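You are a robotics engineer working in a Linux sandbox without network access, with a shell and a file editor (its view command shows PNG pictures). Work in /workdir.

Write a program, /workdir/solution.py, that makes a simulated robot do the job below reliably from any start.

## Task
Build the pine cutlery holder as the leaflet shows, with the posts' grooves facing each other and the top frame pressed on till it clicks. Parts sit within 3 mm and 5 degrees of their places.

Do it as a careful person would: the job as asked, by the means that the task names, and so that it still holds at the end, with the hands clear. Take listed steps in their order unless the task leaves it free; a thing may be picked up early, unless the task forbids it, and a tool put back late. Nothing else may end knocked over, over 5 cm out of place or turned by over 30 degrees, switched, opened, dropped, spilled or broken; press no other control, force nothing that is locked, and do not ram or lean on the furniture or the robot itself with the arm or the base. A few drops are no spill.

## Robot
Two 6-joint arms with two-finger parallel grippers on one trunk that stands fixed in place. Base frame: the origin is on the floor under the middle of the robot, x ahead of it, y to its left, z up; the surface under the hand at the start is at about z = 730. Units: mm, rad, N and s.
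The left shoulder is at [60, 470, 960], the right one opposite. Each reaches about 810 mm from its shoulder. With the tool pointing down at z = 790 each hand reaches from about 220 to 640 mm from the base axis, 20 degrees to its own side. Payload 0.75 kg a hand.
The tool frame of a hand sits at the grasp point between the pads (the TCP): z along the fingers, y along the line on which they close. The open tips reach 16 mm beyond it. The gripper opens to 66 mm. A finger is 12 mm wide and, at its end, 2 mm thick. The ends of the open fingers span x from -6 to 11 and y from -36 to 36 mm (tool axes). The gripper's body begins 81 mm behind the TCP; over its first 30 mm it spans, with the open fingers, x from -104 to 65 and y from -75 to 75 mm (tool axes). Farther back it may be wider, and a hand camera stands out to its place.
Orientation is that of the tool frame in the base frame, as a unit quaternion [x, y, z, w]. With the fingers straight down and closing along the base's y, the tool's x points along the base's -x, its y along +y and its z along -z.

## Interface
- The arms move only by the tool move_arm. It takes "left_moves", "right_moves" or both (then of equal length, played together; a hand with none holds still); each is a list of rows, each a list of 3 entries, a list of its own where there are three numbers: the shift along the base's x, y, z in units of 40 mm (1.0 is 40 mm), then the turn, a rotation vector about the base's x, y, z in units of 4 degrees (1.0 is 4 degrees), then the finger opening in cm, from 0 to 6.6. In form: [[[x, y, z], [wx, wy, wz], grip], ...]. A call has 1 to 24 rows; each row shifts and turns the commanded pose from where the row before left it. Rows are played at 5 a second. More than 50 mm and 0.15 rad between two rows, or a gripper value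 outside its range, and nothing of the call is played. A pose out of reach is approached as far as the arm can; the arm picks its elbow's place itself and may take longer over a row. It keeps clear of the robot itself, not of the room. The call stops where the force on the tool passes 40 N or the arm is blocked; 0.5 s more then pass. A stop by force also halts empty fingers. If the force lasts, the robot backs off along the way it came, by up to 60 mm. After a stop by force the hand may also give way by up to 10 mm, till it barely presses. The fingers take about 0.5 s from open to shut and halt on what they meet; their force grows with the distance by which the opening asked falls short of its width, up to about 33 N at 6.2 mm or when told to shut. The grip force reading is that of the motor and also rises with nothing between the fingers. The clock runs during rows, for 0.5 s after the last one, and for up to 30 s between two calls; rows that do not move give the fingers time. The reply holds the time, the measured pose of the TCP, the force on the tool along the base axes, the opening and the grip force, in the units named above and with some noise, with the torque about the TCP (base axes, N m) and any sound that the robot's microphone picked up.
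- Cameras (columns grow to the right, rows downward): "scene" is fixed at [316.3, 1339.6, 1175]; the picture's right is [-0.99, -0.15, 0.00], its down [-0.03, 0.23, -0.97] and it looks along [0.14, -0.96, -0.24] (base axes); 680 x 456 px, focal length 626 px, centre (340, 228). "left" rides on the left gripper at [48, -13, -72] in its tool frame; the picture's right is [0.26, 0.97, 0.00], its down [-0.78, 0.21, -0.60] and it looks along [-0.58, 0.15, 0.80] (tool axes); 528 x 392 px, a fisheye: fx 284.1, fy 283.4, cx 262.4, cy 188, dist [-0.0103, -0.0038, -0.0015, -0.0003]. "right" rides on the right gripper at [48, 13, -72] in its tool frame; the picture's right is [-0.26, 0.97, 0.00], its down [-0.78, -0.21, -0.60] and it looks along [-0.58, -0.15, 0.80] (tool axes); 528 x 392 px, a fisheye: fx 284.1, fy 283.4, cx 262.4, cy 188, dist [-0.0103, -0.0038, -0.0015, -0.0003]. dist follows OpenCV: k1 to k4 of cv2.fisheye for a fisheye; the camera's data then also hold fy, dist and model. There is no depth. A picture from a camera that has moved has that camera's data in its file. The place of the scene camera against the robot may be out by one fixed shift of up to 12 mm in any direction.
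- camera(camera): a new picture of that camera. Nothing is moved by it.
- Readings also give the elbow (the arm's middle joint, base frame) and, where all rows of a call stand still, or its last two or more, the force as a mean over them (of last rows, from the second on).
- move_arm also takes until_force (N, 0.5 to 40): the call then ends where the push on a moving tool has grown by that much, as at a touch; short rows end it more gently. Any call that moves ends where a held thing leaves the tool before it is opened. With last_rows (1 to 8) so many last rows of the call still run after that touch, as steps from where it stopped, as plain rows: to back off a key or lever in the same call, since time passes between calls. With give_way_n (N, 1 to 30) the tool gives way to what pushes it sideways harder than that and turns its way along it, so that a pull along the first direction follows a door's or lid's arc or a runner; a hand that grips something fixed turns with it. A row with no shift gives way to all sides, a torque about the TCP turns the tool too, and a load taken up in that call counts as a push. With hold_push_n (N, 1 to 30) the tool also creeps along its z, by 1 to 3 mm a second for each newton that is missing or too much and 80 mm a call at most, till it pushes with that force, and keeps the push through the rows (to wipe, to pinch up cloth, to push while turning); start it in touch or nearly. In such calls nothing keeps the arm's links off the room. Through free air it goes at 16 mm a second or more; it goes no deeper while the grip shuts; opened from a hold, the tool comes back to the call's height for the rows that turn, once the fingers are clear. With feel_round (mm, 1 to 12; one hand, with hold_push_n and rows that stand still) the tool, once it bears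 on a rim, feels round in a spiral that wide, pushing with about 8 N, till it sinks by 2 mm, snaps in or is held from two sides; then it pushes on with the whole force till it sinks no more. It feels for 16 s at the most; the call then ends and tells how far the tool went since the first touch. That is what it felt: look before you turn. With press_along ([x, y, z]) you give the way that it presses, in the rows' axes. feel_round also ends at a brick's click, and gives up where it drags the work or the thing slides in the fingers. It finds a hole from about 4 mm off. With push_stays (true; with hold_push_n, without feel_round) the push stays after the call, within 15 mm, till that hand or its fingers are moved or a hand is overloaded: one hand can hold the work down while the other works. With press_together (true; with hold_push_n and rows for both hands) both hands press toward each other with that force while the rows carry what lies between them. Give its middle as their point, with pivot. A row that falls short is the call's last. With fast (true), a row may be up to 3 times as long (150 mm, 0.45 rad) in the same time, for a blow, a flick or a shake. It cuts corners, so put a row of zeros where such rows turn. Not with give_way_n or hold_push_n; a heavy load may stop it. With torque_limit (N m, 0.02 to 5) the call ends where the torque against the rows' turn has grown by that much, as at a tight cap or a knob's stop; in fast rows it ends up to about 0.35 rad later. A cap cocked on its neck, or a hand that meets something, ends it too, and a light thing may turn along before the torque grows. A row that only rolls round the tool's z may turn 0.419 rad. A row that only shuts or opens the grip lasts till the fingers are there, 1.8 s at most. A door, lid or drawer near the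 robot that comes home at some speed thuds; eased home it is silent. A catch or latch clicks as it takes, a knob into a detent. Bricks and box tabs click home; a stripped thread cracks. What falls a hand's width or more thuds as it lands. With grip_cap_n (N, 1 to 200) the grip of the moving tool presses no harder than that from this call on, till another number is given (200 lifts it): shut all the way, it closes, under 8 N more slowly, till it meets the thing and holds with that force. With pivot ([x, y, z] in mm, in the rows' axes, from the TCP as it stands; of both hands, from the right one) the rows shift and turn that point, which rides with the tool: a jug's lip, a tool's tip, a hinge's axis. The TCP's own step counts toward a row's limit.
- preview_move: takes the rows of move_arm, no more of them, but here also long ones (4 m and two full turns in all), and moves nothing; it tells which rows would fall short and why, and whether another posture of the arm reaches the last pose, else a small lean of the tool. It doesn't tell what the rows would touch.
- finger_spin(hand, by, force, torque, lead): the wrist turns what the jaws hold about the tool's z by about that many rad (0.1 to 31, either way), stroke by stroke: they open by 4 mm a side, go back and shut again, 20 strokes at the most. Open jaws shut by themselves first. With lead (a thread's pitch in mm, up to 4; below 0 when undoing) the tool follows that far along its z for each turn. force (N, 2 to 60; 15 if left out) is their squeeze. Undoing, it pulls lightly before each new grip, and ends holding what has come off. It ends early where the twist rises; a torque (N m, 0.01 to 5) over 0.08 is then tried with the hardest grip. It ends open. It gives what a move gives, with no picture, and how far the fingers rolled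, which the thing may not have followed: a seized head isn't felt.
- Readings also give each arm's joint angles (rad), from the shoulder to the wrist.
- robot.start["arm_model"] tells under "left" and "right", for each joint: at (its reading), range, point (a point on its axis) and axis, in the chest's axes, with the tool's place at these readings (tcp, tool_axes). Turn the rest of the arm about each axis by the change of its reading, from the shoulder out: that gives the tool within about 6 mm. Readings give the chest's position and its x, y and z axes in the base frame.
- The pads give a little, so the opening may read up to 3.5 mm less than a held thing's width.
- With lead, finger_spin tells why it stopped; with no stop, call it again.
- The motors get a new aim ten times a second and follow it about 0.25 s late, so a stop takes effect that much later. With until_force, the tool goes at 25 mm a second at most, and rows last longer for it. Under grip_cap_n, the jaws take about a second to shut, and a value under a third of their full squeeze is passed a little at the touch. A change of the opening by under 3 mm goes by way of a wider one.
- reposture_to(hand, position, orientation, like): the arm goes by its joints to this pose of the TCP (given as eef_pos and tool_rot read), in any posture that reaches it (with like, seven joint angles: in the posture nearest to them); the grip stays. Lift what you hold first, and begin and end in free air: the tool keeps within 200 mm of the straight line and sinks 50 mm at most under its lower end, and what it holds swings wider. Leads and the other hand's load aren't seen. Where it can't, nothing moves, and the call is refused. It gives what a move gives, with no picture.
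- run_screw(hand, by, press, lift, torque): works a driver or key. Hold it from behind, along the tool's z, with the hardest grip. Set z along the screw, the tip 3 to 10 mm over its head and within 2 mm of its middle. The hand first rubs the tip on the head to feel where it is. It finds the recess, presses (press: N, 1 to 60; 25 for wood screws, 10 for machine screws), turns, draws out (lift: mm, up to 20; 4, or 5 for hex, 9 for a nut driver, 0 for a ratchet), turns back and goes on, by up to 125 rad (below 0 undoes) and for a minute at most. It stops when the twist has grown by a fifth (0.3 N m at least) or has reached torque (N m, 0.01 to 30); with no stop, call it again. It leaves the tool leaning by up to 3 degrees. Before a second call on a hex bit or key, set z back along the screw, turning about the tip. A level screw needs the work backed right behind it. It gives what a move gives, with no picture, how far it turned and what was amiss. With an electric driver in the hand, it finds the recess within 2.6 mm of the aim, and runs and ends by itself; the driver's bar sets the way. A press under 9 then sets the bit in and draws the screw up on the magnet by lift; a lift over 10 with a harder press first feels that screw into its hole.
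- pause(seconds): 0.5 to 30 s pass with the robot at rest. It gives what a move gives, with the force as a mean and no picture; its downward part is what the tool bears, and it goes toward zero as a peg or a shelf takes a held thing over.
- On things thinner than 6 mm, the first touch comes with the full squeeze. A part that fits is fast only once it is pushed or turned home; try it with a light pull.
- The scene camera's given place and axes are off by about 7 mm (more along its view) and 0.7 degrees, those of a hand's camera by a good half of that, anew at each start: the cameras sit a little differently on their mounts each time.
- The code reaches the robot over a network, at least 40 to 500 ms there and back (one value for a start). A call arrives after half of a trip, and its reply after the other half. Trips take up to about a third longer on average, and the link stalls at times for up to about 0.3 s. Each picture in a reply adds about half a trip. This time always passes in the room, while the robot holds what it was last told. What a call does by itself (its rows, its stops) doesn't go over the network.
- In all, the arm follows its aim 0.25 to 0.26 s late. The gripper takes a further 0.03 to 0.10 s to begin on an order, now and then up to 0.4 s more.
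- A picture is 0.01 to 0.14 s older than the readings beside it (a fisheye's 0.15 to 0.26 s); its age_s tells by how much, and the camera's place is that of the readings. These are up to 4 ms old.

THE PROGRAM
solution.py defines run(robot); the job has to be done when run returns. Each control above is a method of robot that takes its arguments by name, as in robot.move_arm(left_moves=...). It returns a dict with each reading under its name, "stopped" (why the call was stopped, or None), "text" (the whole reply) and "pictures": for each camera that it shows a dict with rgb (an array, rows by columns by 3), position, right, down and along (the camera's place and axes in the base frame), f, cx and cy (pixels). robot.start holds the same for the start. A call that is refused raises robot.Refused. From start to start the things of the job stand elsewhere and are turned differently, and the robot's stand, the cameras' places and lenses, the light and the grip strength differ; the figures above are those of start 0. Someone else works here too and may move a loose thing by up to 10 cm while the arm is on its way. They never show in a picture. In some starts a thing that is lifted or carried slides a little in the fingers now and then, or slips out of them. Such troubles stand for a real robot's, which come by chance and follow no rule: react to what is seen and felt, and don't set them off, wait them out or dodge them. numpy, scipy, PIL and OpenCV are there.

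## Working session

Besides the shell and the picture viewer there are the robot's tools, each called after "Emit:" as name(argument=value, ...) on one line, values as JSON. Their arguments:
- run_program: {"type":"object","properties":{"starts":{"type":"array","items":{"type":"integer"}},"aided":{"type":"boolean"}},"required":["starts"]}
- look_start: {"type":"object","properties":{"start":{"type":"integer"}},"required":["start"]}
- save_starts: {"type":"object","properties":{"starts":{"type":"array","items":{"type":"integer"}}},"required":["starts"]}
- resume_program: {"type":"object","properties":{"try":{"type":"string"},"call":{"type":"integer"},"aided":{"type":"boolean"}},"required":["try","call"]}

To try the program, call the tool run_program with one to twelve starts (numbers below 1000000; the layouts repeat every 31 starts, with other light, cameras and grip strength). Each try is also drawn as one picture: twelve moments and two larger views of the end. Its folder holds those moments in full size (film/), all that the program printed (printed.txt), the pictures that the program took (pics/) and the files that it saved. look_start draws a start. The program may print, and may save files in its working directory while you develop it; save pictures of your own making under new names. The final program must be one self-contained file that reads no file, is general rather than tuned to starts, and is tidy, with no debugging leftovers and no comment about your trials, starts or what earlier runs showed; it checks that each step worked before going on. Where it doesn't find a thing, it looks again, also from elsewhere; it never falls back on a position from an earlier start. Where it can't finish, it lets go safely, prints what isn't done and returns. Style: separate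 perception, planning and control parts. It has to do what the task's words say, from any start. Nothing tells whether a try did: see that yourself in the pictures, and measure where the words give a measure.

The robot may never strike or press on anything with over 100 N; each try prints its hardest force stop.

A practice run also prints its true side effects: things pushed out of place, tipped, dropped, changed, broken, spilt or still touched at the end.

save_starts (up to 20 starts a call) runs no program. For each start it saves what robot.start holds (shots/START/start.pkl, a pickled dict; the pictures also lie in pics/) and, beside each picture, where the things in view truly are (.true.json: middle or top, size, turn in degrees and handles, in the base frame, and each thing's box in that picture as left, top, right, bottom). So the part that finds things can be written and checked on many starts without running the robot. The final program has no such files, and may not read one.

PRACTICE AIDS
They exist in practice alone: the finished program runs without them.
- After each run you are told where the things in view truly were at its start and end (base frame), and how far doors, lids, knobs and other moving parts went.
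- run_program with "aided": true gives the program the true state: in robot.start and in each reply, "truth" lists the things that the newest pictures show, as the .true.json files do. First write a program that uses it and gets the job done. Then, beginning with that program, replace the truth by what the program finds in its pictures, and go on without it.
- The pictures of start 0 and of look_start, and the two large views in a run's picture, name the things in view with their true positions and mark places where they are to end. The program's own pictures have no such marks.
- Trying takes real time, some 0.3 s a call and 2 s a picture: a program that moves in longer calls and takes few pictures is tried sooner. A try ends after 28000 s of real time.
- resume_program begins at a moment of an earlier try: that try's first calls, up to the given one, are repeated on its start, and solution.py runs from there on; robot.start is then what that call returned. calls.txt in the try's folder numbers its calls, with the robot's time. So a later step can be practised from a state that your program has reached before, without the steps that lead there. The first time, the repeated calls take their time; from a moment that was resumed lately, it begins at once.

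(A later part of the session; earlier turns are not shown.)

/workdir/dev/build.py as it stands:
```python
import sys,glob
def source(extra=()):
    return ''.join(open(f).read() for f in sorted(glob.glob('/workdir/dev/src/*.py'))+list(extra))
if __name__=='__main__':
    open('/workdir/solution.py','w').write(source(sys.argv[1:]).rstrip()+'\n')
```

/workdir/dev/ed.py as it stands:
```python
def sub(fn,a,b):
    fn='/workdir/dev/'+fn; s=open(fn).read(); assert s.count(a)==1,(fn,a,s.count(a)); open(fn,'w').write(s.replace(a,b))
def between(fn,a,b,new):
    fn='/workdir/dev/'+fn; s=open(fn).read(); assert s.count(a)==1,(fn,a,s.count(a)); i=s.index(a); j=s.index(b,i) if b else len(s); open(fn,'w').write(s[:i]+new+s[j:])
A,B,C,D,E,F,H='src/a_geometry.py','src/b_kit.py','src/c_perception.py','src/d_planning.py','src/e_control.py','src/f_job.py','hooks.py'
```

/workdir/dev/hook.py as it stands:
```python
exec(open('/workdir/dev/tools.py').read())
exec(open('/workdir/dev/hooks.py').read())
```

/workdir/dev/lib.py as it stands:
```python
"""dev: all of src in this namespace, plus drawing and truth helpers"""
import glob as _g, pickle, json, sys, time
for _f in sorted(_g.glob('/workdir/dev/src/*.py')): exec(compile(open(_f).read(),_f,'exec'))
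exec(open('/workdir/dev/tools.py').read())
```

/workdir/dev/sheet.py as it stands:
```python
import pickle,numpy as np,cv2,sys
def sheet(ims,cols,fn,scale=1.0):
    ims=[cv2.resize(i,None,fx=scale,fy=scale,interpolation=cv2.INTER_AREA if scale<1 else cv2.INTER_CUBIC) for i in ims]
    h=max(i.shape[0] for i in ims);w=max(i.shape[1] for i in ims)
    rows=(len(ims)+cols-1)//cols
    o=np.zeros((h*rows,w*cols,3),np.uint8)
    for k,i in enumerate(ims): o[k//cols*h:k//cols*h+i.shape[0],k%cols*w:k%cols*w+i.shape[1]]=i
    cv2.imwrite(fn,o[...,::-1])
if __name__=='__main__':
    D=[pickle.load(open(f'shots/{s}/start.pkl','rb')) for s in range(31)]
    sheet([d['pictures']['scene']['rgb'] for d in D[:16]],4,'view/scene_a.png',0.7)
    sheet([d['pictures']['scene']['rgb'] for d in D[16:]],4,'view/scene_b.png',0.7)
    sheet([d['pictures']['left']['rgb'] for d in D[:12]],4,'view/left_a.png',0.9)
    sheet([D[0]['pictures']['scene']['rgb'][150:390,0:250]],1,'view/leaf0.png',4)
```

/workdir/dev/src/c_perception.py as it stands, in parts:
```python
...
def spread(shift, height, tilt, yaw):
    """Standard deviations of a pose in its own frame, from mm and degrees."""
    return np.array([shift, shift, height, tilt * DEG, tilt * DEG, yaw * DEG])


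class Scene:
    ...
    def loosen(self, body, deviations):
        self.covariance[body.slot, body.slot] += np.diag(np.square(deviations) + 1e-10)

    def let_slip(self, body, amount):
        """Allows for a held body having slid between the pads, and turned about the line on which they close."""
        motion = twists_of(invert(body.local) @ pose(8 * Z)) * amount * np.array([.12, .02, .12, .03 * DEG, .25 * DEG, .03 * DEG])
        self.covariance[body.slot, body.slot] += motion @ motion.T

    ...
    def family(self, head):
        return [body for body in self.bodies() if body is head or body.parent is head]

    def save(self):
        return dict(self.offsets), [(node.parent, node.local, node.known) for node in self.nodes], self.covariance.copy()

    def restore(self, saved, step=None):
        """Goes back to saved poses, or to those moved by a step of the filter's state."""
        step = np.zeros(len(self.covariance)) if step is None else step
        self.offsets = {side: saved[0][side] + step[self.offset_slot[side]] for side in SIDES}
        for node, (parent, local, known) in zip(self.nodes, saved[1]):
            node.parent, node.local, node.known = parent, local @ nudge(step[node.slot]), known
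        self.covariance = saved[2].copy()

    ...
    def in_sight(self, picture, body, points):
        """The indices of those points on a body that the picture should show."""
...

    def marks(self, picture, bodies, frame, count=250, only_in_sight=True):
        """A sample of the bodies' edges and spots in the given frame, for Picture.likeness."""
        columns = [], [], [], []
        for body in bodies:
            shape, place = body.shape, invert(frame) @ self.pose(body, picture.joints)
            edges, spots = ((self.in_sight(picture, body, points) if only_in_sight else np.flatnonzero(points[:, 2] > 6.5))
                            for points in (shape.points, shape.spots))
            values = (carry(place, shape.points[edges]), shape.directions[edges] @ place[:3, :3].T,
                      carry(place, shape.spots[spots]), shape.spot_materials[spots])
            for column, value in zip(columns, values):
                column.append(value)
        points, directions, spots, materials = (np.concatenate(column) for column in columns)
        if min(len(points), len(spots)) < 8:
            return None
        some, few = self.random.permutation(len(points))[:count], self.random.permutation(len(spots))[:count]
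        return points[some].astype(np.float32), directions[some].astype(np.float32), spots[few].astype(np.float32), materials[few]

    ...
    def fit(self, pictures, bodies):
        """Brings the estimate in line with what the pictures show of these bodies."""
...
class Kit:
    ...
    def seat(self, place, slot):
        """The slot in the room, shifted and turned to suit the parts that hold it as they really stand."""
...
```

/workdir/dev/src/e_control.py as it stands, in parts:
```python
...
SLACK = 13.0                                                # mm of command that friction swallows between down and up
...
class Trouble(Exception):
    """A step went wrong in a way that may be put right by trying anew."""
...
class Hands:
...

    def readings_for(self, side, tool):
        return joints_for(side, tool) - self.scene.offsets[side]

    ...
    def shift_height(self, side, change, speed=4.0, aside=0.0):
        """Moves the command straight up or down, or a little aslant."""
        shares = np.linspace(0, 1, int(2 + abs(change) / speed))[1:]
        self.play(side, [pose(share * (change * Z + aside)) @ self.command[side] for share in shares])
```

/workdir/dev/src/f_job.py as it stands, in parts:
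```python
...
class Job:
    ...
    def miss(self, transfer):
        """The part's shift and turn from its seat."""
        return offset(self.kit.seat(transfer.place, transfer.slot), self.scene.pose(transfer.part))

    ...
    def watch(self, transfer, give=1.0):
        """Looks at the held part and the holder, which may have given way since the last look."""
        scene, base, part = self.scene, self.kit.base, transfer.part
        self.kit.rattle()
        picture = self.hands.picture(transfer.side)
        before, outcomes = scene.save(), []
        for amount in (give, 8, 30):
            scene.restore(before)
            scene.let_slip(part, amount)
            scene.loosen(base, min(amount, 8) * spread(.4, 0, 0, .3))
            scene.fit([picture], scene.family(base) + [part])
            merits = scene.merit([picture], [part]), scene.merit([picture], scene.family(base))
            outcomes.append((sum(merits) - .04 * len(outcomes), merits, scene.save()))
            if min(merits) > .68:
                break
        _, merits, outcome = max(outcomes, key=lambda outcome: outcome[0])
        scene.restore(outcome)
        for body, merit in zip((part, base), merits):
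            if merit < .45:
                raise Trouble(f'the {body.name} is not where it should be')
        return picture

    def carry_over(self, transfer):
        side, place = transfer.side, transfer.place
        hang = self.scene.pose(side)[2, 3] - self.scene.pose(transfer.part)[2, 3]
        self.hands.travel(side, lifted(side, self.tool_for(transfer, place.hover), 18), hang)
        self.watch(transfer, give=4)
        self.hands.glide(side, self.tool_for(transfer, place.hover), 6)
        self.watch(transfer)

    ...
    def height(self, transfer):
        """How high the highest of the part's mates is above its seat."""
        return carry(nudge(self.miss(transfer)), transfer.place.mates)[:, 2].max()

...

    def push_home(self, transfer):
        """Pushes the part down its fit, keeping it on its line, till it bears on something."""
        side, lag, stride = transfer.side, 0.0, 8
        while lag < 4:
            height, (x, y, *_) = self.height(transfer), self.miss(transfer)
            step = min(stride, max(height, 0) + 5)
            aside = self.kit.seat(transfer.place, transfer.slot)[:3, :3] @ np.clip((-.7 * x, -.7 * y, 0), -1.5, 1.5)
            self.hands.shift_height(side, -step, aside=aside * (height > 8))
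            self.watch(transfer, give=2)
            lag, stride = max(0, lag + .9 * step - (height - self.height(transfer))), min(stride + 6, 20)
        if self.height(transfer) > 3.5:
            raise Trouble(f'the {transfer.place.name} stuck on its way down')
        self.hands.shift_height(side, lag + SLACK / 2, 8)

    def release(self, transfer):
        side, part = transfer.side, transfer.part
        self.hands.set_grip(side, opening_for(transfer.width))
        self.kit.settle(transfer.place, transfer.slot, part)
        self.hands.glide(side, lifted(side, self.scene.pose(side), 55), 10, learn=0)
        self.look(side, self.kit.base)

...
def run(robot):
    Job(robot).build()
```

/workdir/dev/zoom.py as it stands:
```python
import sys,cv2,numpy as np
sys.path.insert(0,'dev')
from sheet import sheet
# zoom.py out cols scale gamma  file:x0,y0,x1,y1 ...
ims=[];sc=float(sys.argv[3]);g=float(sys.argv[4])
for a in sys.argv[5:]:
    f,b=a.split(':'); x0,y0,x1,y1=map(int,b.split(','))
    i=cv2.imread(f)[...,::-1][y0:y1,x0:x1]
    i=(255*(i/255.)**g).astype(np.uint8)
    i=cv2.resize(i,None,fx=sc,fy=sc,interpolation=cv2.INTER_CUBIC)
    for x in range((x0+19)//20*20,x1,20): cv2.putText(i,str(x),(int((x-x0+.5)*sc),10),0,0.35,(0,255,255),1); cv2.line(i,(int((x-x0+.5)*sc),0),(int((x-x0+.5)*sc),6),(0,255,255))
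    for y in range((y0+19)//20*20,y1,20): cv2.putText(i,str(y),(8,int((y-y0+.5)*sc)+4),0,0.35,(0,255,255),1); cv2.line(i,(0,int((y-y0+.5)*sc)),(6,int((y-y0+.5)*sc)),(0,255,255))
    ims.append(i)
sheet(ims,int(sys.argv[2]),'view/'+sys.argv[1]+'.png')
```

```bash
cd /workdir/dev; cat tools.py t21.py; cat ../runs/020_start20/detail.txt | tail -80; ls ../runs/020_start20 ../runs/018_start20; ls ../shots
```

```text
import pickle, json, time, sys
np.set_printoptions(suppress=True,precision=2,linewidth=200)
def sheet(ims,cols,fn,scale=1.0):
    ims=[cv2.resize(i,None,fx=scale,fy=scale,interpolation=cv2.INTER_AREA if scale<1 else cv2.INTER_CUBIC) for i in ims]
    h=max(i.shape[0] for i in ims);w=max(i.shape[1] for i in ims); rows=(len(ims)+cols-1)//cols
    o=np.zeros((h*rows,w*cols,3),np.uint8)
    for k,i in enumerate(ims): o[k//cols*h:k//cols*h+i.shape[0],k%cols*w:k%cols*w+i.shape[1]]=i
    cv2.imwrite(fn,o[...,::-1])
def draw(scene,pic,sc=1.5,gamma=.7,crop=None,text='',dots=True):
    im=(255*(pic.rgb/255.)**gamma).astype(np.uint8); im[~pic.clear,2]=np.minimum(im[~pic.clear,2].astype(int)+40,255)
    x0,y0,x1,y1=crop or (0,0,im.shape[1],im.shape[0])
    im=cv2.resize(im[y0:y1,x0:x1],None,fx=sc,fy=sc,interpolation=cv2.INTER_CUBIC)
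    for b in scene.bodies() if dots else ():
        i=scene.in_sight(pic,b,b.shape.points)
        for u in pic.project(carry(scene.sighting(pic,b)[0],b.shape.points[i])):
            cv2.circle(im,tuple((((u-[x0,y0]+.5)*sc-.5)*16).astype(int)),8,(0,255,0),-1,cv2.LINE_AA,4)
    cv2.putText(im,text,(4,14),0,.5,(255,255,0),1)
    return im
def truth(s):
    T={}
    for c in ['scene','left','right']:
        for t in json.load(open(f'/workdir/shots/{s%31}/pics/000_{c}.true.json'))['things']: T[(t['name'],tuple(t['centre']))]=t
    return list(T.values())
def shot(s): return pickle.load(open(f'/workdir/shots/{s}/start.pkl','rb'))
def tpose(t):
    T=upright(t['centre'][0],t['centre'][1],t['foot_top_z'][0],t['yaw']*DEG)
    if t['name']=='wide panel': T[:3,3]-=2.5*T[:3,1]
    return T
def six(T): return np.r_[T[:3,3],turn_vector(T[:3,:3])/DEG]
def kit_scene(o):
    S=Scene({s:read_joints(o,s) for s in SIDES}); B={}
    for n,sh,rack in(('post board',POST_BOARD,POST_RACK),('panel board',PANEL_BOARD,PANEL_RACK)):
        B[n]=S.add(n,sh)
        for k,(p,x,y,yaw) in enumerate(rack):
            nm={POST:'post',WIDE_PANEL:'wide',NARROW_PANEL:'narrow'}[p]+str(k); B[nm]=S.add(nm,p)
            S.put(B[nm],B[n],upright(x,y,BOARD_THICKNESS,yaw),spread(.7,.2,.4,.7))
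    B['pine base']=S.add('pine base',BASE); B['top frame']=S.add('top frame',FRAME)
    return S,B
def extra(o): return [l for l in o['text'].split('\n') if l.strip() and not l.startswith(('left_','right_','time','chest','left joints','right joints'))]
class Spy:
    """wraps the robot: logs all calls"""
    def __init__(self,robot): self.r=robot; self.start=robot.start; self.Refused=robot.Refused; self.log=[('start',{},robot.start)]; self.n=0
    def __getattr__(self,name):
        f=getattr(self.r,name)
        def g(**a):
            o=f(**a); self.n+=1; self.log.append((name,a,o))
            if name!='camera' and (extra(o) or o['stopped']): print('   !',self.n,o.get('time'),o['stopped'],extra(o))
            return o
        return g
    def dump(self): pickle.dump(self.log,open('log.pkl','wb'))
def replay(fn):
    """yield (n,name,args,reply,side,cmdpose,[row poses]) with the command reconstructed"""
    log=pickle.load(open(fn,'rb')); cmd={}; out=[]
    for n,(name,a,o) in enumerate(log):
        if name=='reposture_to':
            cmd[a['hand']]=pose(a['position'],Rotation.from_quat(a['orientation']).as_matrix()); out.append((n,name,a,o,a['hand'],cmd[a['hand']],[]))
        if name=='move_arm':
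          for side in SIDES:
            if side+'_moves' not in a or cmd.get(side) is None: continue
            T=cmd[side]; ps=[]
            for s,w,g in a[side+'_moves']:
                T=pose(T[:3,3]+40*np.array(s),turn(np.array(w)*4*DEG)@T[:3,:3]); ps.append(T)
            cmd[side]=T
            if o['stopped'] or 'out of reach' in o['text'] or 'hold_push_n' in a: cmd[side]=None
            else: out.append((n,name,a,o,side,T,ps))
    return out
def which(robot):
    return min(range(31),key=lambda s:np.linalg.norm(np.r_[shot(s)['left_eef_pos'],shot(s)['right_eef_pos']]-np.r_[robot.start['left_eef_pos'],robot.start['right_eef_pos']]))
def plot(series,w=700,h=450,title=''):
    im=np.full((h,w,3),255,np.uint8); al=np.concatenate([np.array(s) for s in series]); lo,hi=al.min(0),al.max(0)
    f=lambda p:(int(30+(p[0]-lo[0])/(hi[0]-lo[0]+1e-9)*(w-50)),int(h-25-(p[1]-lo[1])/(hi[1]-lo[1]+1e-9)*(h-50)))
    for s,c in zip(series,[(255,0,0),(0,130,0),(0,0,255),(0,0,0)]):
        for a,b in zip(s,s[1:]): cv2.line(im,f(a),f(b),c,1); cv2.circle(im,f(b),2,c,-1)
    cv2.putText(im,f'{title} x {lo[0]:.1f}..{hi[0]:.1f} y {lo[1]:.1f}..{hi[1]:.1f}',(5,15),0,.5,(0,0,0)); return im
def true_kit(st):
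    T=[t for t in truth(st) if 'foot_top_z' in t]; TT={t['name']:tpose(t) for t in T}
    if 'panel board' not in TT: TT['panel board']=upright(505,-190,730,-np.pi/2)
    if 'post board' not in TT: TT['post board']=upright(348,188,730,-85*DEG)
    S=Scene({s:joints_for(s,hand_pose([300,330*SIGN[s],1080])) for s in SIDES}); K=Kit(S)
    for b,n in((K.base,'pine base'),(K.frame,'top frame'),(K.boards[0],'post board'),(K.boards[1],'panel board')): S.put(b,None,TT[n],np.ones(6))
    return S,K
def lean_of(g): return round(float(np.arctan2(-g[2,0],-g[2,2])/DEG))
from lib import *
rng=np.random.default_rng(int(sys.argv[1]))
for st in (map(int,sys.argv[2:]) if sys.argv[2:] else range(31)):
    S,K=true_kit(st); P=Planner(K); t=time.time(); s=f'{st:2d} {P.awkwardness(K.base.local[None])[0]:5.1f} '
    for n in range(12):
        r=P.plan_push()
        if not r: break
        push,side,tools=r; m=push.motion[-1]
        K.base.local=K.base.local@upright(*(m[:2,3]*rng.normal(.9,.1)+rng.normal(0,2,2)),0,yaw_of(m)*rng.normal(1,.2)+rng.normal(0,.04)); s+=f'{side[0]}{lean_of(tools[0])} '
    b=K.base.local; s+=f'-> {b[:2,3].round()} {wrap(yaw_of(b),np.pi)/DEG:.0f} cost {P.awkwardness(b[None])[0]:.1f} crowd {P.crowding(b[None])[0]:.1f} ({time.time()-t:.0f}s) |'; t=time.time()
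    for places in K.steps_left():
        plan=P.plan_step(places)
        if not plan: s+=' NONE'; plan=[Transfer('left',p,pl,pl.slots[0],0,0) for p,pl in zip(K.spare(places[0].shape),places)]
        else: s+=' '+','.join(f'{x.side[0]}{lean_of(x.grasp)}' for x in plan)
        for x in plan: S.put(x.part,K.base,x.slot,np.ones(6)); K.filled[x.place]=x.part
    print(s,f'({time.time()-t:.1f}s)',flush=True)
[172 t289] resumed 288.9
[172 t289] == wide panel left part 5 lean 0 at [25.  0. 78.] slot [  0. -37.] cost 0.3
[176 t297] look pick ov0 post board:31/1.00/0.96
[178 t301] look pick ov0 post board:25/1.00/0.99
[179 t302] shut 5.0 24.9
[181 t305] look pick ov0 part 5:48/0.92/0.39
[185 t314]   carry_over  h 118.1 seen -1.04 1.33 117.74 -0.52 0.35 0.42 | read -1.3 0.3 118.8 | held 0.21 0.26 0.38 0.12 -0.30 0.43 | F [-1.  0.  0.] 0.88 0.70
[187 t317]   carry_over  h 100.1 seen 0.67 0.60 100.10 -0.13 -0.02 -0.41 | read 0.9 0.5 100.4 | held 0.24 0.30 0.58 0.13 -0.13 0.40 | F [-1.  1.  0.] 0.84 0.67
[188 t321]   dab -0.19 -0.49 101.75 -0.14 0.10 0.05
[189 t321]   enter  h 101.8 seen 0.29 -0.77 101.67 -0.12 -0.09 0.14 | read -0.2 -0.5 101.8 | held 0.27 0.32 0.69 0.14 0.02 0.38 | F [-0. -1.  2.] 0.83 0.70
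[191 t323]   lower dz -9.0 h 91.4 seen 0.14 -1.13 91.28 -0.12 -0.13 0.13 | read 0.7 -1.1 91.4 | held 0.23 0.33 0.74 0.14 -0.06 0.38 | F [-1. -3.  3.] 0.80 0.68
[192 t326]   dab -0.97 -0.30 99.64 -0.11 -0.25 0.12
[194 t328]   lower dz -9.0 h 90.6 seen -0.13 -1.38 90.38 -0.13 -0.25 0.16 | read -0.4 -1.3 90.5 | held 0.20 0.34 0.80 0.14 -0.09 0.39 | F [ 1. -2.  3.] 0.82 0.70
[195 t331]   dab -0.33 1.57 100.41 0.09 -0.12 0.37
[196 t334]   dab 0.26 0.92 100.01 -0.03 -0.13 0.03
[198 t335]   lower dz -9.0 h 90.4 seen 0.41 -0.11 90.16 -0.13 -0.21 0.04 | read 0.6 -0.4 90.1 | held 0.16 0.35 0.84 0.14 -0.15 0.38 | F [ 0. -2.  2.] 0.79 0.72
[200 t336]   lower dz -2.0 h 88.3 seen 0.14 0.14 88.21 -0.06 -0.12 0.10 | read 0.0 0.2 88.4 | held 0.13 0.36 0.88 0.14 -0.17 0.39 | F [ 0. -1.  3.] 0.79 0.70
[202 t338]   lower dz -2.0 h 86.4 seen 0.29 -0.68 86.18 -0.12 -0.25 -0.04 | read 0.6 -0.7 86.2 | held 0.10 0.37 0.93 0.15 -0.18 0.39 | F [ 0. -2.  2.] 0.83 0.72
[204 t339]   lower dz -2.0 h 85.1 seen 0.19 -0.46 84.91 -0.02 -0.16 0.03 | read 0.0 -0.6 84.9 | held 0.09 0.38 0.98 0.15 -0.16 0.39 | F [ 1. -1.  3.] 0.83 0.71
[206 t341]   lower dz -2.0 h 82.8 seen -0.02 -1.07 82.56 -0.02 -0.26 0.15 | read 0.8 -1.0 82.5 | held 0.07 0.38 1.01 0.15 -0.20 0.39 | F [ 1. -2.  2.] 0.79 0.70
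[208 t343]   push_home dz -8.0 h 74.5 seen -1.01 0.27 74.43 -0.04 -0.09 -0.26 | read -1.0 0.6 74.3 | held -0.01 0.39 1.00 0.13 -0.37 0.40 | F [ 0. -1.  3.] 0.78 0.73
[210 t345]   push_home dz -14.0 h 60.6 seen -1.75 -0.81 59.91 -0.14 0.74 -0.00 | read -0.1 -1.0 59.3 | held -0.24 0.38 0.70 0.06 -1.22 0.48 | F [ 1. -2.  2.] 0.74 0.75
[212 t347]   push_home dz -20.0 h 41.6 seen -1.98 -0.47 40.80 -0.15 0.82 -0.02 | read -2.2 -0.7 40.6 | held -0.26 0.38 0.68 0.06 -1.30 0.55 | F [ 0. -1.  2.] 0.89 0.79
[214 t350]   push_home dz -20.0 h 21.8 seen -2.28 -0.75 20.91 -0.07 0.93 -0.00 | read -1.8 -0.8 21.1 | held -0.34 0.37 0.76 0.11 -1.33 0.56 | F [ 2. -1.  3.] 0.87 0.80
[216 t352]   push_home dz -20.0 h 3.2 seen -2.47 -0.03 2.12 0.08 1.10 -0.30 | read -2.4 -0.5 2.2 | held -0.36 0.38 0.87 0.06 -1.37 0.54 | F [ 1. -2.  2.] 0.91 0.77
[218 t354]   push_home dz -8.2 h -0.2 seen -1.27 0.11 -1.10 0.09 0.88 0.09 | read -2.8 0.8 -0.1 | held -0.20 0.29 1.74 -0.15 -0.88 0.49 | F [-2.  2. 14.] 0.75 0.85
[220 t356]   push_home dz -5.0 h -2.4 seen 1.46 -1.84 -3.11 -1.15 -0.76 0.87 | read -1.9 2.1 -1.4 | held 0.43 0.46 2.71 -1.87 0.94 -0.19 | F [-2.  3. 18.] 0.94 0.81
[224 t361] look release ov1 base:35/0.83/0.88
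[224 t361] wide panel l 0 dabs 4 blocked 0 final -0.62 -0.80 0.10 -0.21 0.14 0.28 part 5:110/0.72/0.90
[224 t361] == end panel right part 7 lean 5 at [ 8.  0. 78.] slot [-62.   0.] cost 0.5
[229 t375] look pick ov1 panel board:20/0.95/0.93
[231 t378] look pick ov1 panel board:8/0.88/0.95
[232 t380] shut 4.9 25.1
[234 t383] look pick ov2 part 7:40/0.90/0.84
[237 t390]   carry_over  h 118.6 seen 5.30 -1.59 118.48 0.06 -0.22 -2.02 | read 5.4 -2.0 119.4 | held 1.44 -0.26 0.02 -0.04 0.32 0.05 | F [1. 2. 0.] 1.00 0.73
[239 t393]   carry_over  h 97.7 seen 0.19 -1.48 97.71 -0.13 -0.01 -0.02 | read -0.4 -1.2 97.7 | held 1.41 -0.27 0.16 -0.02 0.37 0.04 | F [1. 3. 1.] 0.97 0.74
[240 t396]   dab 0.79 1.44 98.82 0.19 0.02 -0.12
[241 t396]   enter  h 98.8 seen 0.79 1.57 98.76 0.20 0.01 0.02 | read 0.8 1.4 98.8 | held 1.44 -0.27 0.12 -0.00 0.39 0.05 | F [5. 8. 1.] 0.95 0.76
[242 t400]   dab -0.27 1.26 107.30 0.34 0.35 0.33
[244 t401]   lower dz -9.0 h 93.2 seen 1.78 0.06 93.15 0.18 -0.11 0.08 | read 1.4 0.1 93.1 | held 1.43 -0.27 0.15 0.01 0.41 0.05 | F [6. 7. 0.] 0.97 0.76
[245 t404]   dab -2.31 0.51 105.37 0.74 0.77 0.04
[247 t405]   lower dz -9.0 h 93.8 seen -1.80 -0.21 93.53 0.65 0.45 0.18 | read -1.7 -0.2 93.5 | held 1.42 -0.26 0.18 0.03 0.40 0.04 | F [1. 4. 2.] 0.97 0.76
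[248 t409]   dab -1.56 1.60 99.93 0.56 0.52 0.26
[249 t411]   dab 2.06 -0.96 92.95 0.20 -0.09 0.04
[250 t414]   dab 1.24 0.55 96.34 0.12 -0.18 -0.13
[252 t415]   lower dz -5.9 h 90.3 seen 1.04 0.72 90.23 0.17 -0.20 -0.07 | read 1.5 0.5 90.2 | held 1.44 -0.26 0.18 0.04 0.42 0.05 | F [ 6. 10.  0.] 0.97 0.74
[253 t418]   dab -1.90 -0.48 99.16 0.24 -0.10 -0.18
[255 t420]   lower dz -8.7 h 89.2 seen -1.07 -1.16 89.10 0.20 -0.16 -0.43 | read -1.9 -1.0 89.0 | held 1.43 -0.26 0.17 0.05 0.39 0.05 | F [ 6. 10.  1.] 0.97 0.77
[256 t423]   dab -1.46 0.23 105.56 0.66 0.37 0.01
[258 t424]   lower dz -9.0 h 94.3 seen -0.90 -0.32 94.14 0.55 0.22 0.19 | read -0.5 -0.2 93.7 | held 1.43 -0.26 0.23 0.06 0.44 0.04 | F [5. 7. 2.] 0.95 0.77
[260 t426]   lower dz -3.8 h 90.4 seen -0.51 -0.58 90.34 0.61 0.10 0.09 | read -0.5 -0.7 90.4 | held 1.42 -0.26 0.23 0.07 0.41 0.04 | F [5. 6. 2.] 0.97 0.77
[261 t429]   dab -0.72 1.36 96.51 0.39 -0.17 0.08
[262 t432]   dab 0.41 -0.10 99.24 0.52 0.17 0.08
[264 t433]   lower dz -8.8 h 91.3 seen 0.86 -0.52 91.27 0.47 0.09 0.01 | read 0.6 -0.5 91.1 | held 1.43 -0.26 0.24 0.08 0.44 0.03 | F [4. 8. 2.] 0.97 0.74
[266 t434]   lower dz -2.0 h 86.7 seen 1.09 -0.75 86.64 0.35 -0.11 0.22 | read 1.6 -1.1 86.6 | held 1.44 -0.26 0.23 0.08 0.45 0.04 | F [6. 9. 1.] 1.00 0.77
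[268 t436]   lower dz -2.0 h 85.7 seen 0.80 -0.47 85.64 0.40 -0.06 0.24 | read 1.0 -0.7 85.6 | held 1.45 -0.26 0.23 0.08 0.48 0.05 | F [ 6. 11.  1.] 0.92 0.77
[270 t437]   lower dz -2.0 h 82.6 seen 0.73 -0.43 82.50 0.39 -0.26 0.21 | read 1.4 -0.5 82.3 | held 1.47 -0.26 0.24 0.08 0.53 0.05 | F [ 7. 11.  2.] 1.00 0.74
[272 t439]   push_home dz -8.0 h 78.7 seen 0.86 -0.27 78.73 0.55 -0.02 0.05 | read -0.7 0.0 78.9 | held 1.48 -0.26 0.29 0.09 0.60 0.05 | F [4. 7. 2.] 0.92 0.77
[274 t441]   push_home dz -14.0 h 65.3 seen 0.96 -0.07 65.26 0.72 0.06 -0.07 | read 0.9 -0.2 65.4 | held 1.52 -0.25 0.32 0.10 0.66 0.06 | F [3. 5. 1.] 0.90 0.79
[276 t443]   push_home dz -20.0 h 52.2 seen -1.07 0.47 51.94 0.99 0.55 -0.31 | read -1.7 1.0 52.3 | held 1.50 -0.26 0.35 0.11 0.69 0.06 | F [2. 1. 2.] 0.90 0.75
[276 t443] Traceback (most recent call last):
  File "<string>", line 68, in run
  File "solution.py", line 1525, in build
    self.fit_part(self.planner.plan_step(self.kit.steps_left()[0])[0])
    ~~~~~~~~~~~~~^^^^^^^^^^^^^^^^^^^^^^^^^^^^^^^^^^^^^^^^^^^^^^^^^^^^^
  File "<string>", line 14, in g
  File "solution.py", line 1518, in fit_part
    self.push_home(transfer)
    ~~~~~~~~~~~~~~^^^^^^^^^^
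  File "solution.py", line 1504, in push_home
    raise Trouble(f'the {transfer.place.name} stuck on its way down')
<run_path>.Trouble: the end panel stuck on its way down

[276 t443] end, real 176s cpu 14s
../runs/018_start20:
calls.txt
cp133.pkl
cp172.pkl
detail.txt
film
film.png
log.pkl
ov00.jpg
ov01.jpg
ov02.jpg
pics
printed.txt
solution.py

../runs/020_start20:
calls.txt
cp172.pkl
cp224.pkl
detail.txt
film
film.png
log.pkl
ov00.jpg
ov01.jpg
ov02.jpg
ov03.jpg
pics
printed.txt
solution.py
0
1
10
11
12
13
14
15
16
17
18
19
2
20
21
22
23
24
25
26
27
28
29
3
30
4
5
6
7
8
9
```

View /workdir/start0/pics/000_scene.png

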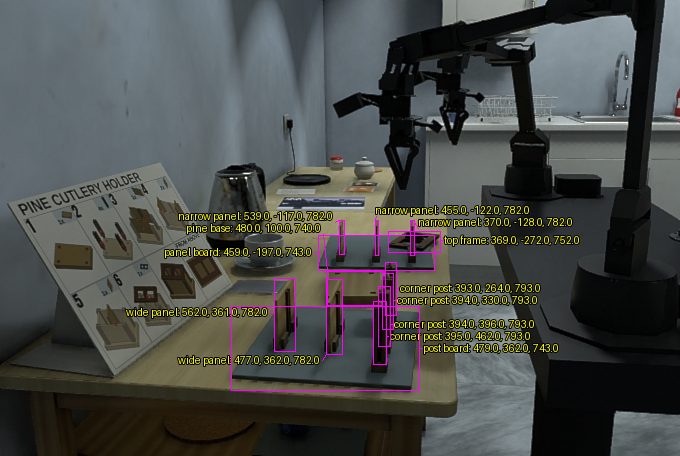

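```bash
cd /workdir/dev; python - <<'EOF'
from ed import *
between(F,"    def push_home(self, transfer):","    def release(self","""    def push_home(self, transfer):
        \"\"\"Pushes the part down its fit, keeping it on its line, till it bears on something.\"\"\"
        side, hands = transfer.side, self.hands
        free, lag, stride = hands.upthrust(side), 0.0, 8
        while lag < 12 and (lag < 1.5 or hands.upthrust(side) - free < 6):
            height, (x, y, *_) = self.height(transfer), self.miss(transfer)
            step = min(stride, max(height, 0) + 3.5)
            aside = self.kit.seat(transfer.place, transfer.slot)[:3, :3] @ np.clip((-.7 * x, -.7 * y, 0), -1.5, 1.5)
            hands.shift_height(side, -step, aside=aside * (height > 8))
            self.watch(transfer, give=2)
            lag, stride = max(0, .7 * lag + step - (height - self.height(transfer))), min(stride + 6, 20)
            free = min(free, hands.upthrust(side))
        if self.height(transfer) > 3.5:
            raise Trouble(f'the {transfer.place.name} stuck on its way down')
        hands.shift_height(side, lag + SLACK / 2, 8)

""")
sub(E,"    def readings_for(self","""    def upthrust(self, side):
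        return self.reply[side + '_contact_force'][2]

    def readings_for(self""")
EOF
python build.py hook.py 2>&1 | tail -1; cd ..; python dev/build.py dev/hook.py; grep -n "" runs/020_start20/calls.txt | sed -n '218,226p' | cut -c1-150; echo /workdir/runs/020_start20/cp224.pkl > dev/resume.txt
```

```text
218:218 355.7 s camera
219:219 357.7 s move_arm
220:220 358.8 s move_arm
221:221 361.2 s move_arm
222:222 361.4 s camera
223:223 362.8 s move_arm
224:224 368.3 s move_arm
225:225 373.2 s move_arm
226:226 374.9 s move_arm
```

Emit:
resume_program(try="020_start20", call=221)

```text
start 20: the program ran to its end; ended at 426 s after 42 calls; force stops 0; side effects: ch short0 is still touched; picture: runs/021_start20/film.png
truly, at the start (base frame, mm): pine base middle [365.0, 34.0, 740.0], turned 172.0 degrees; corner post middle [283.0, 457.0, 793.0], turned -18.0 degrees; corner post middle [263.0, 395.0, 793.0], turned -108.0 degrees; corner post middle [243.0, 332.0, 793.0], turned 162.0 degrees; corner post middle [222.0, 269.0, 793.0], turned -18.0 degrees; wide panel middle [331.0, 337.0, 782.0], turned 72.0 degrees; wide panel middle [412.0, 311.0, 782.0], turned 72.0 degrees; narrow panel middle [223.0, -128.0, 782.0], turned -91.0 degrees; narrow panel middle [308.0, -130.0, 782.0], turned -91.0 degrees; narrow panel middle [393.0, -131.0, 782.0], turned -91.0 degrees; top frame middle [275.0, -299.0, 752.0], turned 166.0 degrees; post board middle [333.0, 336.0, 743.0], turned -108.0 degrees; panel board middle [307.0, -205.0, 743.0], turned -91.0 degrees; silver sachet middle [537.0, 98.0, 733.0]; cutlery holder leaflet middle [708.0, 269.0, 863.0], turned -89.0 degrees; cup middle [564.0, -67.0, 767.0], turned -86.0 degrees
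truly, at the end (base frame, mm): pine base middle [281.0, 52.0, 740.0], turned 174.0 degrees; corner post middle [223.0, 96.0, 792.0], turned -96.0 degrees; corner post middle [346.0, 82.0, 792.0], turned 173.0 degrees; corner post middle [338.0, 8.0, 792.0], turned 84.0 degrees; corner post middle [215.0, 22.0, 792.0], turned -6.0 degrees; wide panel middle [284.0, 87.0, 794.0], turned 174.0 degrees; wide panel middle [276.0, 18.0, 794.0], turned -7.0 degrees; narrow panel middle [342.0, 45.0, 794.0], turned -97.0 degrees; narrow panel middle [308.0, -130.0, 782.0], turned -91.0 degrees; narrow panel middle [393.0, -131.0, 782.0], turned -91.0 degrees; top frame middle [275.0, -299.0, 752.0], turned 166.0 degrees; silver sachet middle [537.0, 98.0, 733.0]; cup middle [564.0, -67.0, 767.0], turned -86.0 degrees; saucer middle [563.0, -50.0, 741.0], turned -90.0 degrees; panel board middle [307.0, -205.0, 743.0], turned -91.0 degrees; post board middle [333.0, 336.0, 743.0], turned -108.0 degrees
[224 t361] resumed 361.2
[266 t426] Traceback (most recent call last):
  File "<string>", line 68, in run
  File "solution.py", line 1530, in build
    self.fit_part(self.planner.plan_step(self.kit.steps_left()[0])[0])
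    ~~~~~~~~~~~~~^^^^^^^^^^^^^^^^^^^^^^^^^^^^^^^^^^^^^^^^^^^^^^^^^^^^^
  File "<string>", line 14, in g
  File "solution.py", line 1523, in fit_part
    self.push_home(transfer)
    ~~~~~~~~~~~~~~^^^^^^^^^^
  File "solution.py", line 1505, in push_home
    self.watch(transfer, give=2)
    ~~~~~~~~~~^^^^^^^^^^^^^^^^^^
  File "<string>", line 14, in g
  File "solution.py", line 1431, in watch
    raise Trouble(f'the {body.name} is not where it should be')
<run_path>.Trouble: the part 7 is not where it should be

[266 t426] end, real 71s cpu 6s
```

```bash
cd /workdir; tail -32 runs/021_start20/detail.txt | head -16 | cut -c1-220; ls runs/021_start20
```

```text
[242 t398]   dab -0.20 1.72 104.23 0.37 0.27 -0.11
[243 t398]   enter  h 104.4 seen -0.32 1.59 104.30 0.34 0.26 -0.03 | read -0.2 1.7 104.2 | held -0.13 -0.14 0.13 0.06 0.21 -0.30 | F [3. 4. 2.] 0.92 0.75
[244 t401]   dab -0.93 -0.60 103.53 0.41 0.51 0.30
[246 t402]   lower dz -9.0 h 93.7 seen -0.75 -0.93 93.52 0.41 0.42 0.04 | read -0.6 -1.0 93.5 | held -0.14 -0.16 0.19 0.09 0.23 -0.25 | F [1. 2. 2.] 0.95 0.77
[247 t405]   dab 0.71 -0.90 95.07 0.11 0.06 -0.19
[248 t408]   dab -0.90 0.34 98.97 0.21 -0.01 -0.05
[250 t410]   lower dz -8.5 h 89.7 seen -0.03 -0.19 89.71 0.17 -0.07 -0.10 | read -0.3 -0.1 89.8 | held -0.15 -0.17 0.20 0.10 0.20 -0.22 | F [4. 5. 1.] 0.94 0.76
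[252 t411]   lower dz -2.0 h 88.6 seen -0.31 -0.17 88.61 0.29 0.04 -0.06 | read -0.3 -0.3 88.6 | held -0.16 -0.18 0.21 0.10 0.19 -0.19 | F [4. 6. 2.] 0.97 0.77
[254 t412]   lower dz -2.0 h 83.5 seen 0.12 -0.34 83.32 0.08 -0.28 0.27 | read 1.0 -0.7 83.5 | held -0.18 -0.19 0.23 0.10 0.19 -0.17 | F [4. 6. 1.] 0.97 0.76
[256 t414]   push_home dz -8.0 h 80.3 seen -0.77 0.08 80.13 0.44 0.22 -0.05 | read -1.8 0.6 80.0 | held -0.16 -0.20 0.18 0.12 0.17 -0.15 | F [3. 5. 3.] 0.94 0.77
[258 t416]   push_home dz -14.0 h 65.6 seen 0.07 -0.19 65.52 0.36 -0.11 0.16 | read 0.9 -0.8 65.5 | held -0.15 -0.20 0.22 0.12 0.22 -0.13 | F [3. 6. 2.] 0.93 0.76
[260 t419]   push_home dz -20.0 h 50.0 seen -0.29 0.07 49.88 0.55 0.19 0.06 | read 0.2 -0.2 49.4 | held -0.13 -0.20 0.24 0.13 0.26 -0.11 | F [2. 4. 1.] 0.88 0.77
[262 t421]   push_home dz -20.0 h 32.6 seen -0.91 0.51 32.28 0.74 0.65 -0.19 | read -1.8 0.7 32.5 | held -0.21 -0.21 0.25 0.13 0.14 -0.07 | F [2. 1. 2.] 0.95 0.80
[264 t424]   push_home dz -20.0 h 12.5 seen -0.56 0.65 12.22 0.66 0.56 -0.42 | read -0.4 -0.1 12.4 | held -0.31 -0.23 0.21 0.14 0.11 -0.03 | F [2. 2. 2.] 0.81 0.84
[266 t426] Traceback (most recent call last):
  File "<string>", line 68, in run
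calls.txt
cp224.pkl
detail.txt
film
film.png
log.pkl
ov00.jpg
ov01.jpg
pics
printed.txt
solution.py
```

View /workdir/runs/021_start20/ov01.jpg

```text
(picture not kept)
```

```bash
cd /workdir/dev; python - <<'EOF'
from ed import *
between(F,"        before, outcomes = scene.save(), []\n        for amount","    def carry_over","""        before, outcomes = scene.save(), []
        heads = [head for head in (part, base) if scene.runs_in_sight(picture, scene.family(head)) >= 20]
        for amount in (give, 8, 30):
            scene.restore(before)
            scene.let_slip(part, amount)
            scene.loosen(base, min(amount, 8) * spread(.4, 0, 0, .3))
            scene.fit([picture], scene.family(base) + [part])
            merits = [scene.merit([picture], scene.family(head)) for head in heads]
            outcomes.append((sum(merits) - .04 * len(outcomes), merits, scene.save()))
            if min(merits, default=1) > .68:
                break
        _, merits, outcome = max(outcomes, key=lambda outcome: outcome[0])
        scene.restore(outcome)
        for head, merit in zip(heads, merits):
            if merit < .45:
                raise Trouble(f'the {head.name} is not where it should be')
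        return picture

""")
sub(C,"    def marks(self, picture","""    def runs_in_sight(self, picture, bodies):
        return sum(len(set(body.shape.run[self.in_sight(picture, body, body.shape.points)])) for body in bodies)

    def marks(self, picture""")
EOF
cd ..; python dev/build.py dev/hook.py
```

```text
(no output)
```

Emit:
resume_program(try="020_start20", call=221)

```text
start 20: the program ran to its end; ended at 594 s after 156 calls; force stops 0; side effects: ch frame is still touched; picture: runs/022_start20/film.png
truly, at the start (base frame, mm): pine base middle [365.0, 34.0, 740.0], turned 172.0 degrees; corner post middle [283.0, 457.0, 793.0], turned -18.0 degrees; corner post middle [263.0, 395.0, 793.0], turned -108.0 degrees; corner post middle [243.0, 332.0, 793.0], turned 162.0 degrees; corner post middle [222.0, 269.0, 793.0], turned -18.0 degrees; wide panel middle [331.0, 337.0, 782.0], turned 72.0 degrees; wide panel middle [412.0, 311.0, 782.0], turned 72.0 degrees; narrow panel middle [223.0, -128.0, 782.0], turned -91.0 degrees; narrow panel middle [308.0, -130.0, 782.0], turned -91.0 degrees; narrow panel middle [393.0, -131.0, 782.0], turned -91.0 degrees; top frame middle [275.0, -299.0, 752.0], turned 166.0 degrees; post board middle [333.0, 336.0, 743.0], turned -108.0 degrees; panel board middle [307.0, -205.0, 743.0], turned -91.0 degrees; silver sachet middle [537.0, 98.0, 733.0]; cutlery holder leaflet middle [708.0, 269.0, 863.0], turned -89.0 degrees; cup middle [564.0, -67.0, 767.0], turned -86.0 degrees
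truly, at the end (base frame, mm): pine base middle [278.0, 48.0, 740.0], turned 173.0 degrees; corner post middle [221.0, 93.0, 791.0], turned -98.0 degrees; corner post middle [344.0, 78.0, 791.0], turned 172.0 degrees; corner post middle [335.0, 4.0, 791.0], turned 83.0 degrees; corner post middle [212.0, 19.0, 791.0], turned -7.0 degrees; wide panel middle [282.0, 83.0, 794.0], turned 173.0 degrees; wide panel middle [273.0, 14.0, 794.0], turned -7.0 degrees; narrow panel middle [340.0, 40.0, 794.0], turned -97.0 degrees; narrow panel middle [216.0, 55.0, 794.0], turned -97.0 degrees; narrow panel middle [277.0, 48.0, 794.0], turned -97.0 degrees; top frame middle [279.0, 48.0, 867.0], turned 173.0 degrees; panel board middle [307.0, -205.0, 743.0], turned -91.0 degrees; silver sachet middle [537.0, 98.0, 733.0]; cup middle [564.0, -67.0, 767.0], turned -86.0 degrees; post board middle [333.0, 336.0, 743.0], turned -108.0 degrees; saucer middle [563.0, -50.0, 741.0], turned -90.0 degrees
truly, parts that move: kettle lid turns from 0 (shut) to 82 (open) degrees: -0 at the start, -0 to -0 on the way, -0 at the end
[224 t361] resumed 361.2
[283 t451] end panel r 5 dabs 9 blocked 0 final -0.29 -0.44 0.03 0.25 -0.11 -0.77 part 7:32/0.91/0.90
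[325 t511] end panel r 0 dabs 4 blocked 0 final -1.10 -0.43 0.22 -0.03 -0.30 -0.17 part 8:22/0.91/0.87
[366 t566] divider r 5 dabs 3 blocked 0 final -0.18 -0.28 0.11 0.10 0.05 -0.14 part 9:36/0.92/0.86
[380 t594] Traceback (most recent call last):
  File "<string>", line 68, in run
  File "solution.py", line 1534, in build
    self.fit_part(self.planner.plan_step(self.kit.steps_left()[0])[0])
    ~~~~~~~~~~~~~^^^^^^^^^^^^^^^^^^^^^^^^^^^^^^^^^^^^^^^^^^^^^^^^^^^^^
  File "<string>", line 14, in g
  File "solution.py", line 1525, in fit_part
    self.carry_over(transfer)
    ~~~~~~~~~~~~~~~^^^^^^^^^^
  File "solution.py", line 1444, in carry_over
    self.watch(transfer)
    ~~~~~~~~~~^^^^^^^^^^
  File "<string>", line 14, in g
  File "solution.py", line 1435, in watch
    raise Trouble(f'the {head.name} is not where it should be')
<run_path>.Trouble: the base is not where it should be

[380 t594] end, real 258s cpu 22s
```

```bash
cd /workdir; grep -n "" runs/022_start20/detail.txt | tail -45 | head -30 | cut -c1-220; ls runs/022_start20 runs/022_start20/pics | head -30; ls runs/022_start20/pics | tail -8
```

```text
64:[330 t520] shut 4.9 24.9
65:[332 t523] look pick ov3 part 9:38/1.00/0.98
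66:[334 t528]   carry_over  h 111.7 seen 0.28 -0.51 111.69 -0.14 -0.05 -0.67 | read 1.4 -1.3 110.8 | held 0.01 -0.19 -0.29 0.33 -0.11 0.04 | F [ -5. -12.  -2.] 0.95 0.82
67:[336 t531]   carry_over  h 92.7 seen -0.61 0.43 92.67 -0.02 0.10 -0.13 | read -1.1 0.4 93.1 | held 0.01 -0.18 -0.28 0.27 -0.12 0.01 | F [0. 0. 1.] 0.97 0.81
68:[337 t534]   dab -1.14 -2.01 92.17 0.01 0.10 0.52
69:[338 t534]   enter  h 92.6 seen -1.31 -1.98 92.48 -0.02 0.16 0.45 | read -1.1 -2.0 92.2 | held 0.02 -0.17 -0.31 0.23 -0.12 -0.01 | F [1. 1. 2.] 0.97 0.82
70:[339 t538]   dab 0.60 2.44 93.47 -0.05 0.16 -0.20
71:[340 t540]   dab 0.47 -0.02 92.58 -0.13 0.23 -0.03
72:[342 t542]   lower dz -9.0 h 84.2 seen 0.36 0.15 84.02 -0.11 0.33 0.28 | read 0.5 0.3 84.1 | held -0.01 -0.16 -0.39 0.20 -0.29 -0.04 | F [2. 2. 3.] 0.97 0.84
73:[344 t543]   lower dz -4.2 h 79.1 seen 0.22 0.06 79.04 -0.12 0.09 0.26 | read -0.1 -0.1 79.1 | held 0.06 -0.17 -0.34 0.16 -0.03 -0.03 | F [1. 2. 3.] 0.97 0.81
74:[346 t545]   lower dz -2.0 h 75.5 seen 0.98 -0.13 75.53 -0.22 0.02 0.29 | read 1.0 -0.1 75.6 | held 0.07 -0.17 -0.35 0.13 -0.07 -0.03 | F [2. 1. 2.] 0.92 0.82
75:[348 t546]   lower dz -2.0 h 74.8 seen 0.86 -0.15 74.76 -0.23 0.04 0.36 | read 0.9 0.1 74.6 | held 0.07 -0.16 -0.36 0.12 -0.08 -0.02 | F [-0.  0.  2.] 0.97 0.80
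76:[350 t548]   lower dz -2.0 h 72.4 seen 0.62 -0.30 72.31 -0.18 0.11 0.26 | read 0.3 -0.2 72.4 | held 0.08 -0.17 -0.36 0.10 -0.06 -0.02 | F [1. 1. 3.] 0.94 0.81
77:[352 t550]   push_home dz -8.0 h 63.7 seen 1.28 -0.36 63.74 -0.26 -0.01 0.09 | read 1.4 -0.8 63.9 | held 0.09 -0.17 -0.36 0.09 -0.04 -0.01 | F [0. 0. 2.] 0.97 0.81
78:[354 t552]   push_home dz -14.0 h 50.5 seen 0.40 -0.00 50.51 -0.21 0.04 0.12 | read 0.3 -0.2 50.7 | held 0.09 -0.18 -0.35 0.09 -0.02 -0.00 | F [0. 1. 2.] 1.00 0.88
79:[356 t554]   push_home dz -20.0 h 30.3 seen -0.39 0.21 30.25 -0.20 0.04 0.10 | read -0.4 0.1 30.4 | held 0.07 -0.20 -0.32 0.10 -0.03 -0.00 | F [0. 1. 2.] 0.96 0.82
80:[358 t557]   push_home dz -20.0 h 9.9 seen 0.66 0.08 9.85 -0.12 -0.06 -0.20 | read 0.5 0.1 10.0 | held 0.03 -0.20 -0.28 0.10 0.01 0.01 | F [1. 1. 3.] 0.94 0.78
81:[360 t559]   push_home dz -13.4 h 0.0 seen -0.76 0.18 -0.17 -0.14 0.33 0.08 | read -0.4 0.2 0.2 | held 0.14 -0.20 -0.20 0.08 -0.41 0.02 | F [-1. -3.  8.] 0.63 0.76
82:[362 t560]   push_home dz -3.5 h 0.1 seen -2.01 0.34 -0.26 -0.09 0.61 0.14 | read -1.8 0.6 -0.3 | held 0.04 -0.22 -0.22 0.07 -0.43 0.03 | F [ 0.  1. 12.] 0.69 0.79
83:[366 t566] look release ov4 base:24/0.79/0.47
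84:[366 t566] divider r 5 dabs 3 blocked 0 final -0.18 -0.28 0.11 0.10 0.05 -0.14 part 9:36/0.92/0.86
85:[366 t566] == top frame right top frame lean 0 at [-0. -2. 23.] slot [0. 0.] cost 0.2
86:[369 t574] look pick ov4 top frame:155/0.83/0.87
87:[371 t578] look pick ov5 top frame:128/0.71/0.93
88:[372 t579] shut 13.0 25.0
89:[374 t581] look pick ov5 top frame:111/0.85/0.91
90:[378 t591]   carry_over  h 31.6 seen -2.15 -1.07 31.36 -0.13 0.13 -0.04 | read -2.8 -1.1 32.3 | held -0.83 0.16 -0.71 0.12 0.20 -0.22 | F [2. 4. 1.] 0.76 0.65
91:[380 t594] Traceback (most recent call last):
92:  File "<string>", line 68, in run
93:  File "solution.py", line 1534, in build
runs/022_start20:
calls.txt
cp224.pkl
cp283.pkl
cp325.pkl
cp366.pkl
detail.txt
film
film.png
log.pkl
ov00.jpg
ov01.jpg
ov02.jpg
ov03.jpg
ov04.jpg
ov05.jpg
pics
printed.txt
solution.py

runs/022_start20/pics:
267_right.json
267_right.png
270_right.json
270_right.png
273_right.json
273_right.png
276_right.json
276_right.png
278_right.json
417_right.json
417_right.png
421_right.json
421_right.png
425_right.json
425_right.png
427_right.json
427_right.png
```

```bash
cd /workdir; python dev/zoom.py a 2 1.6 .7 runs/022_start20/pics/425_right.png:0,0,528,392 runs/022_start20/pics/427_right.png:0,0,528,392
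```

```text
(no output)
```

View /workdir/view/a.png

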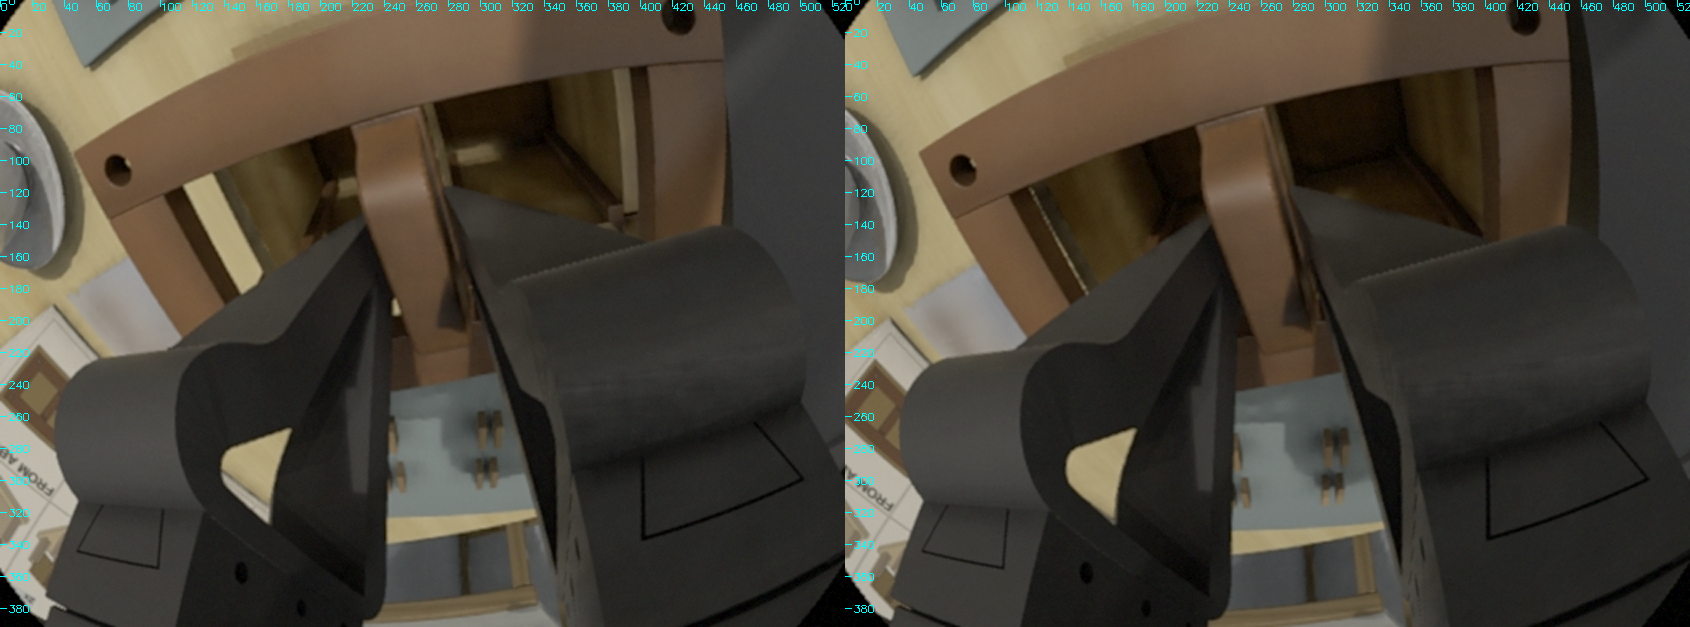

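View /workdir/runs/022_start20/ov05.jpg

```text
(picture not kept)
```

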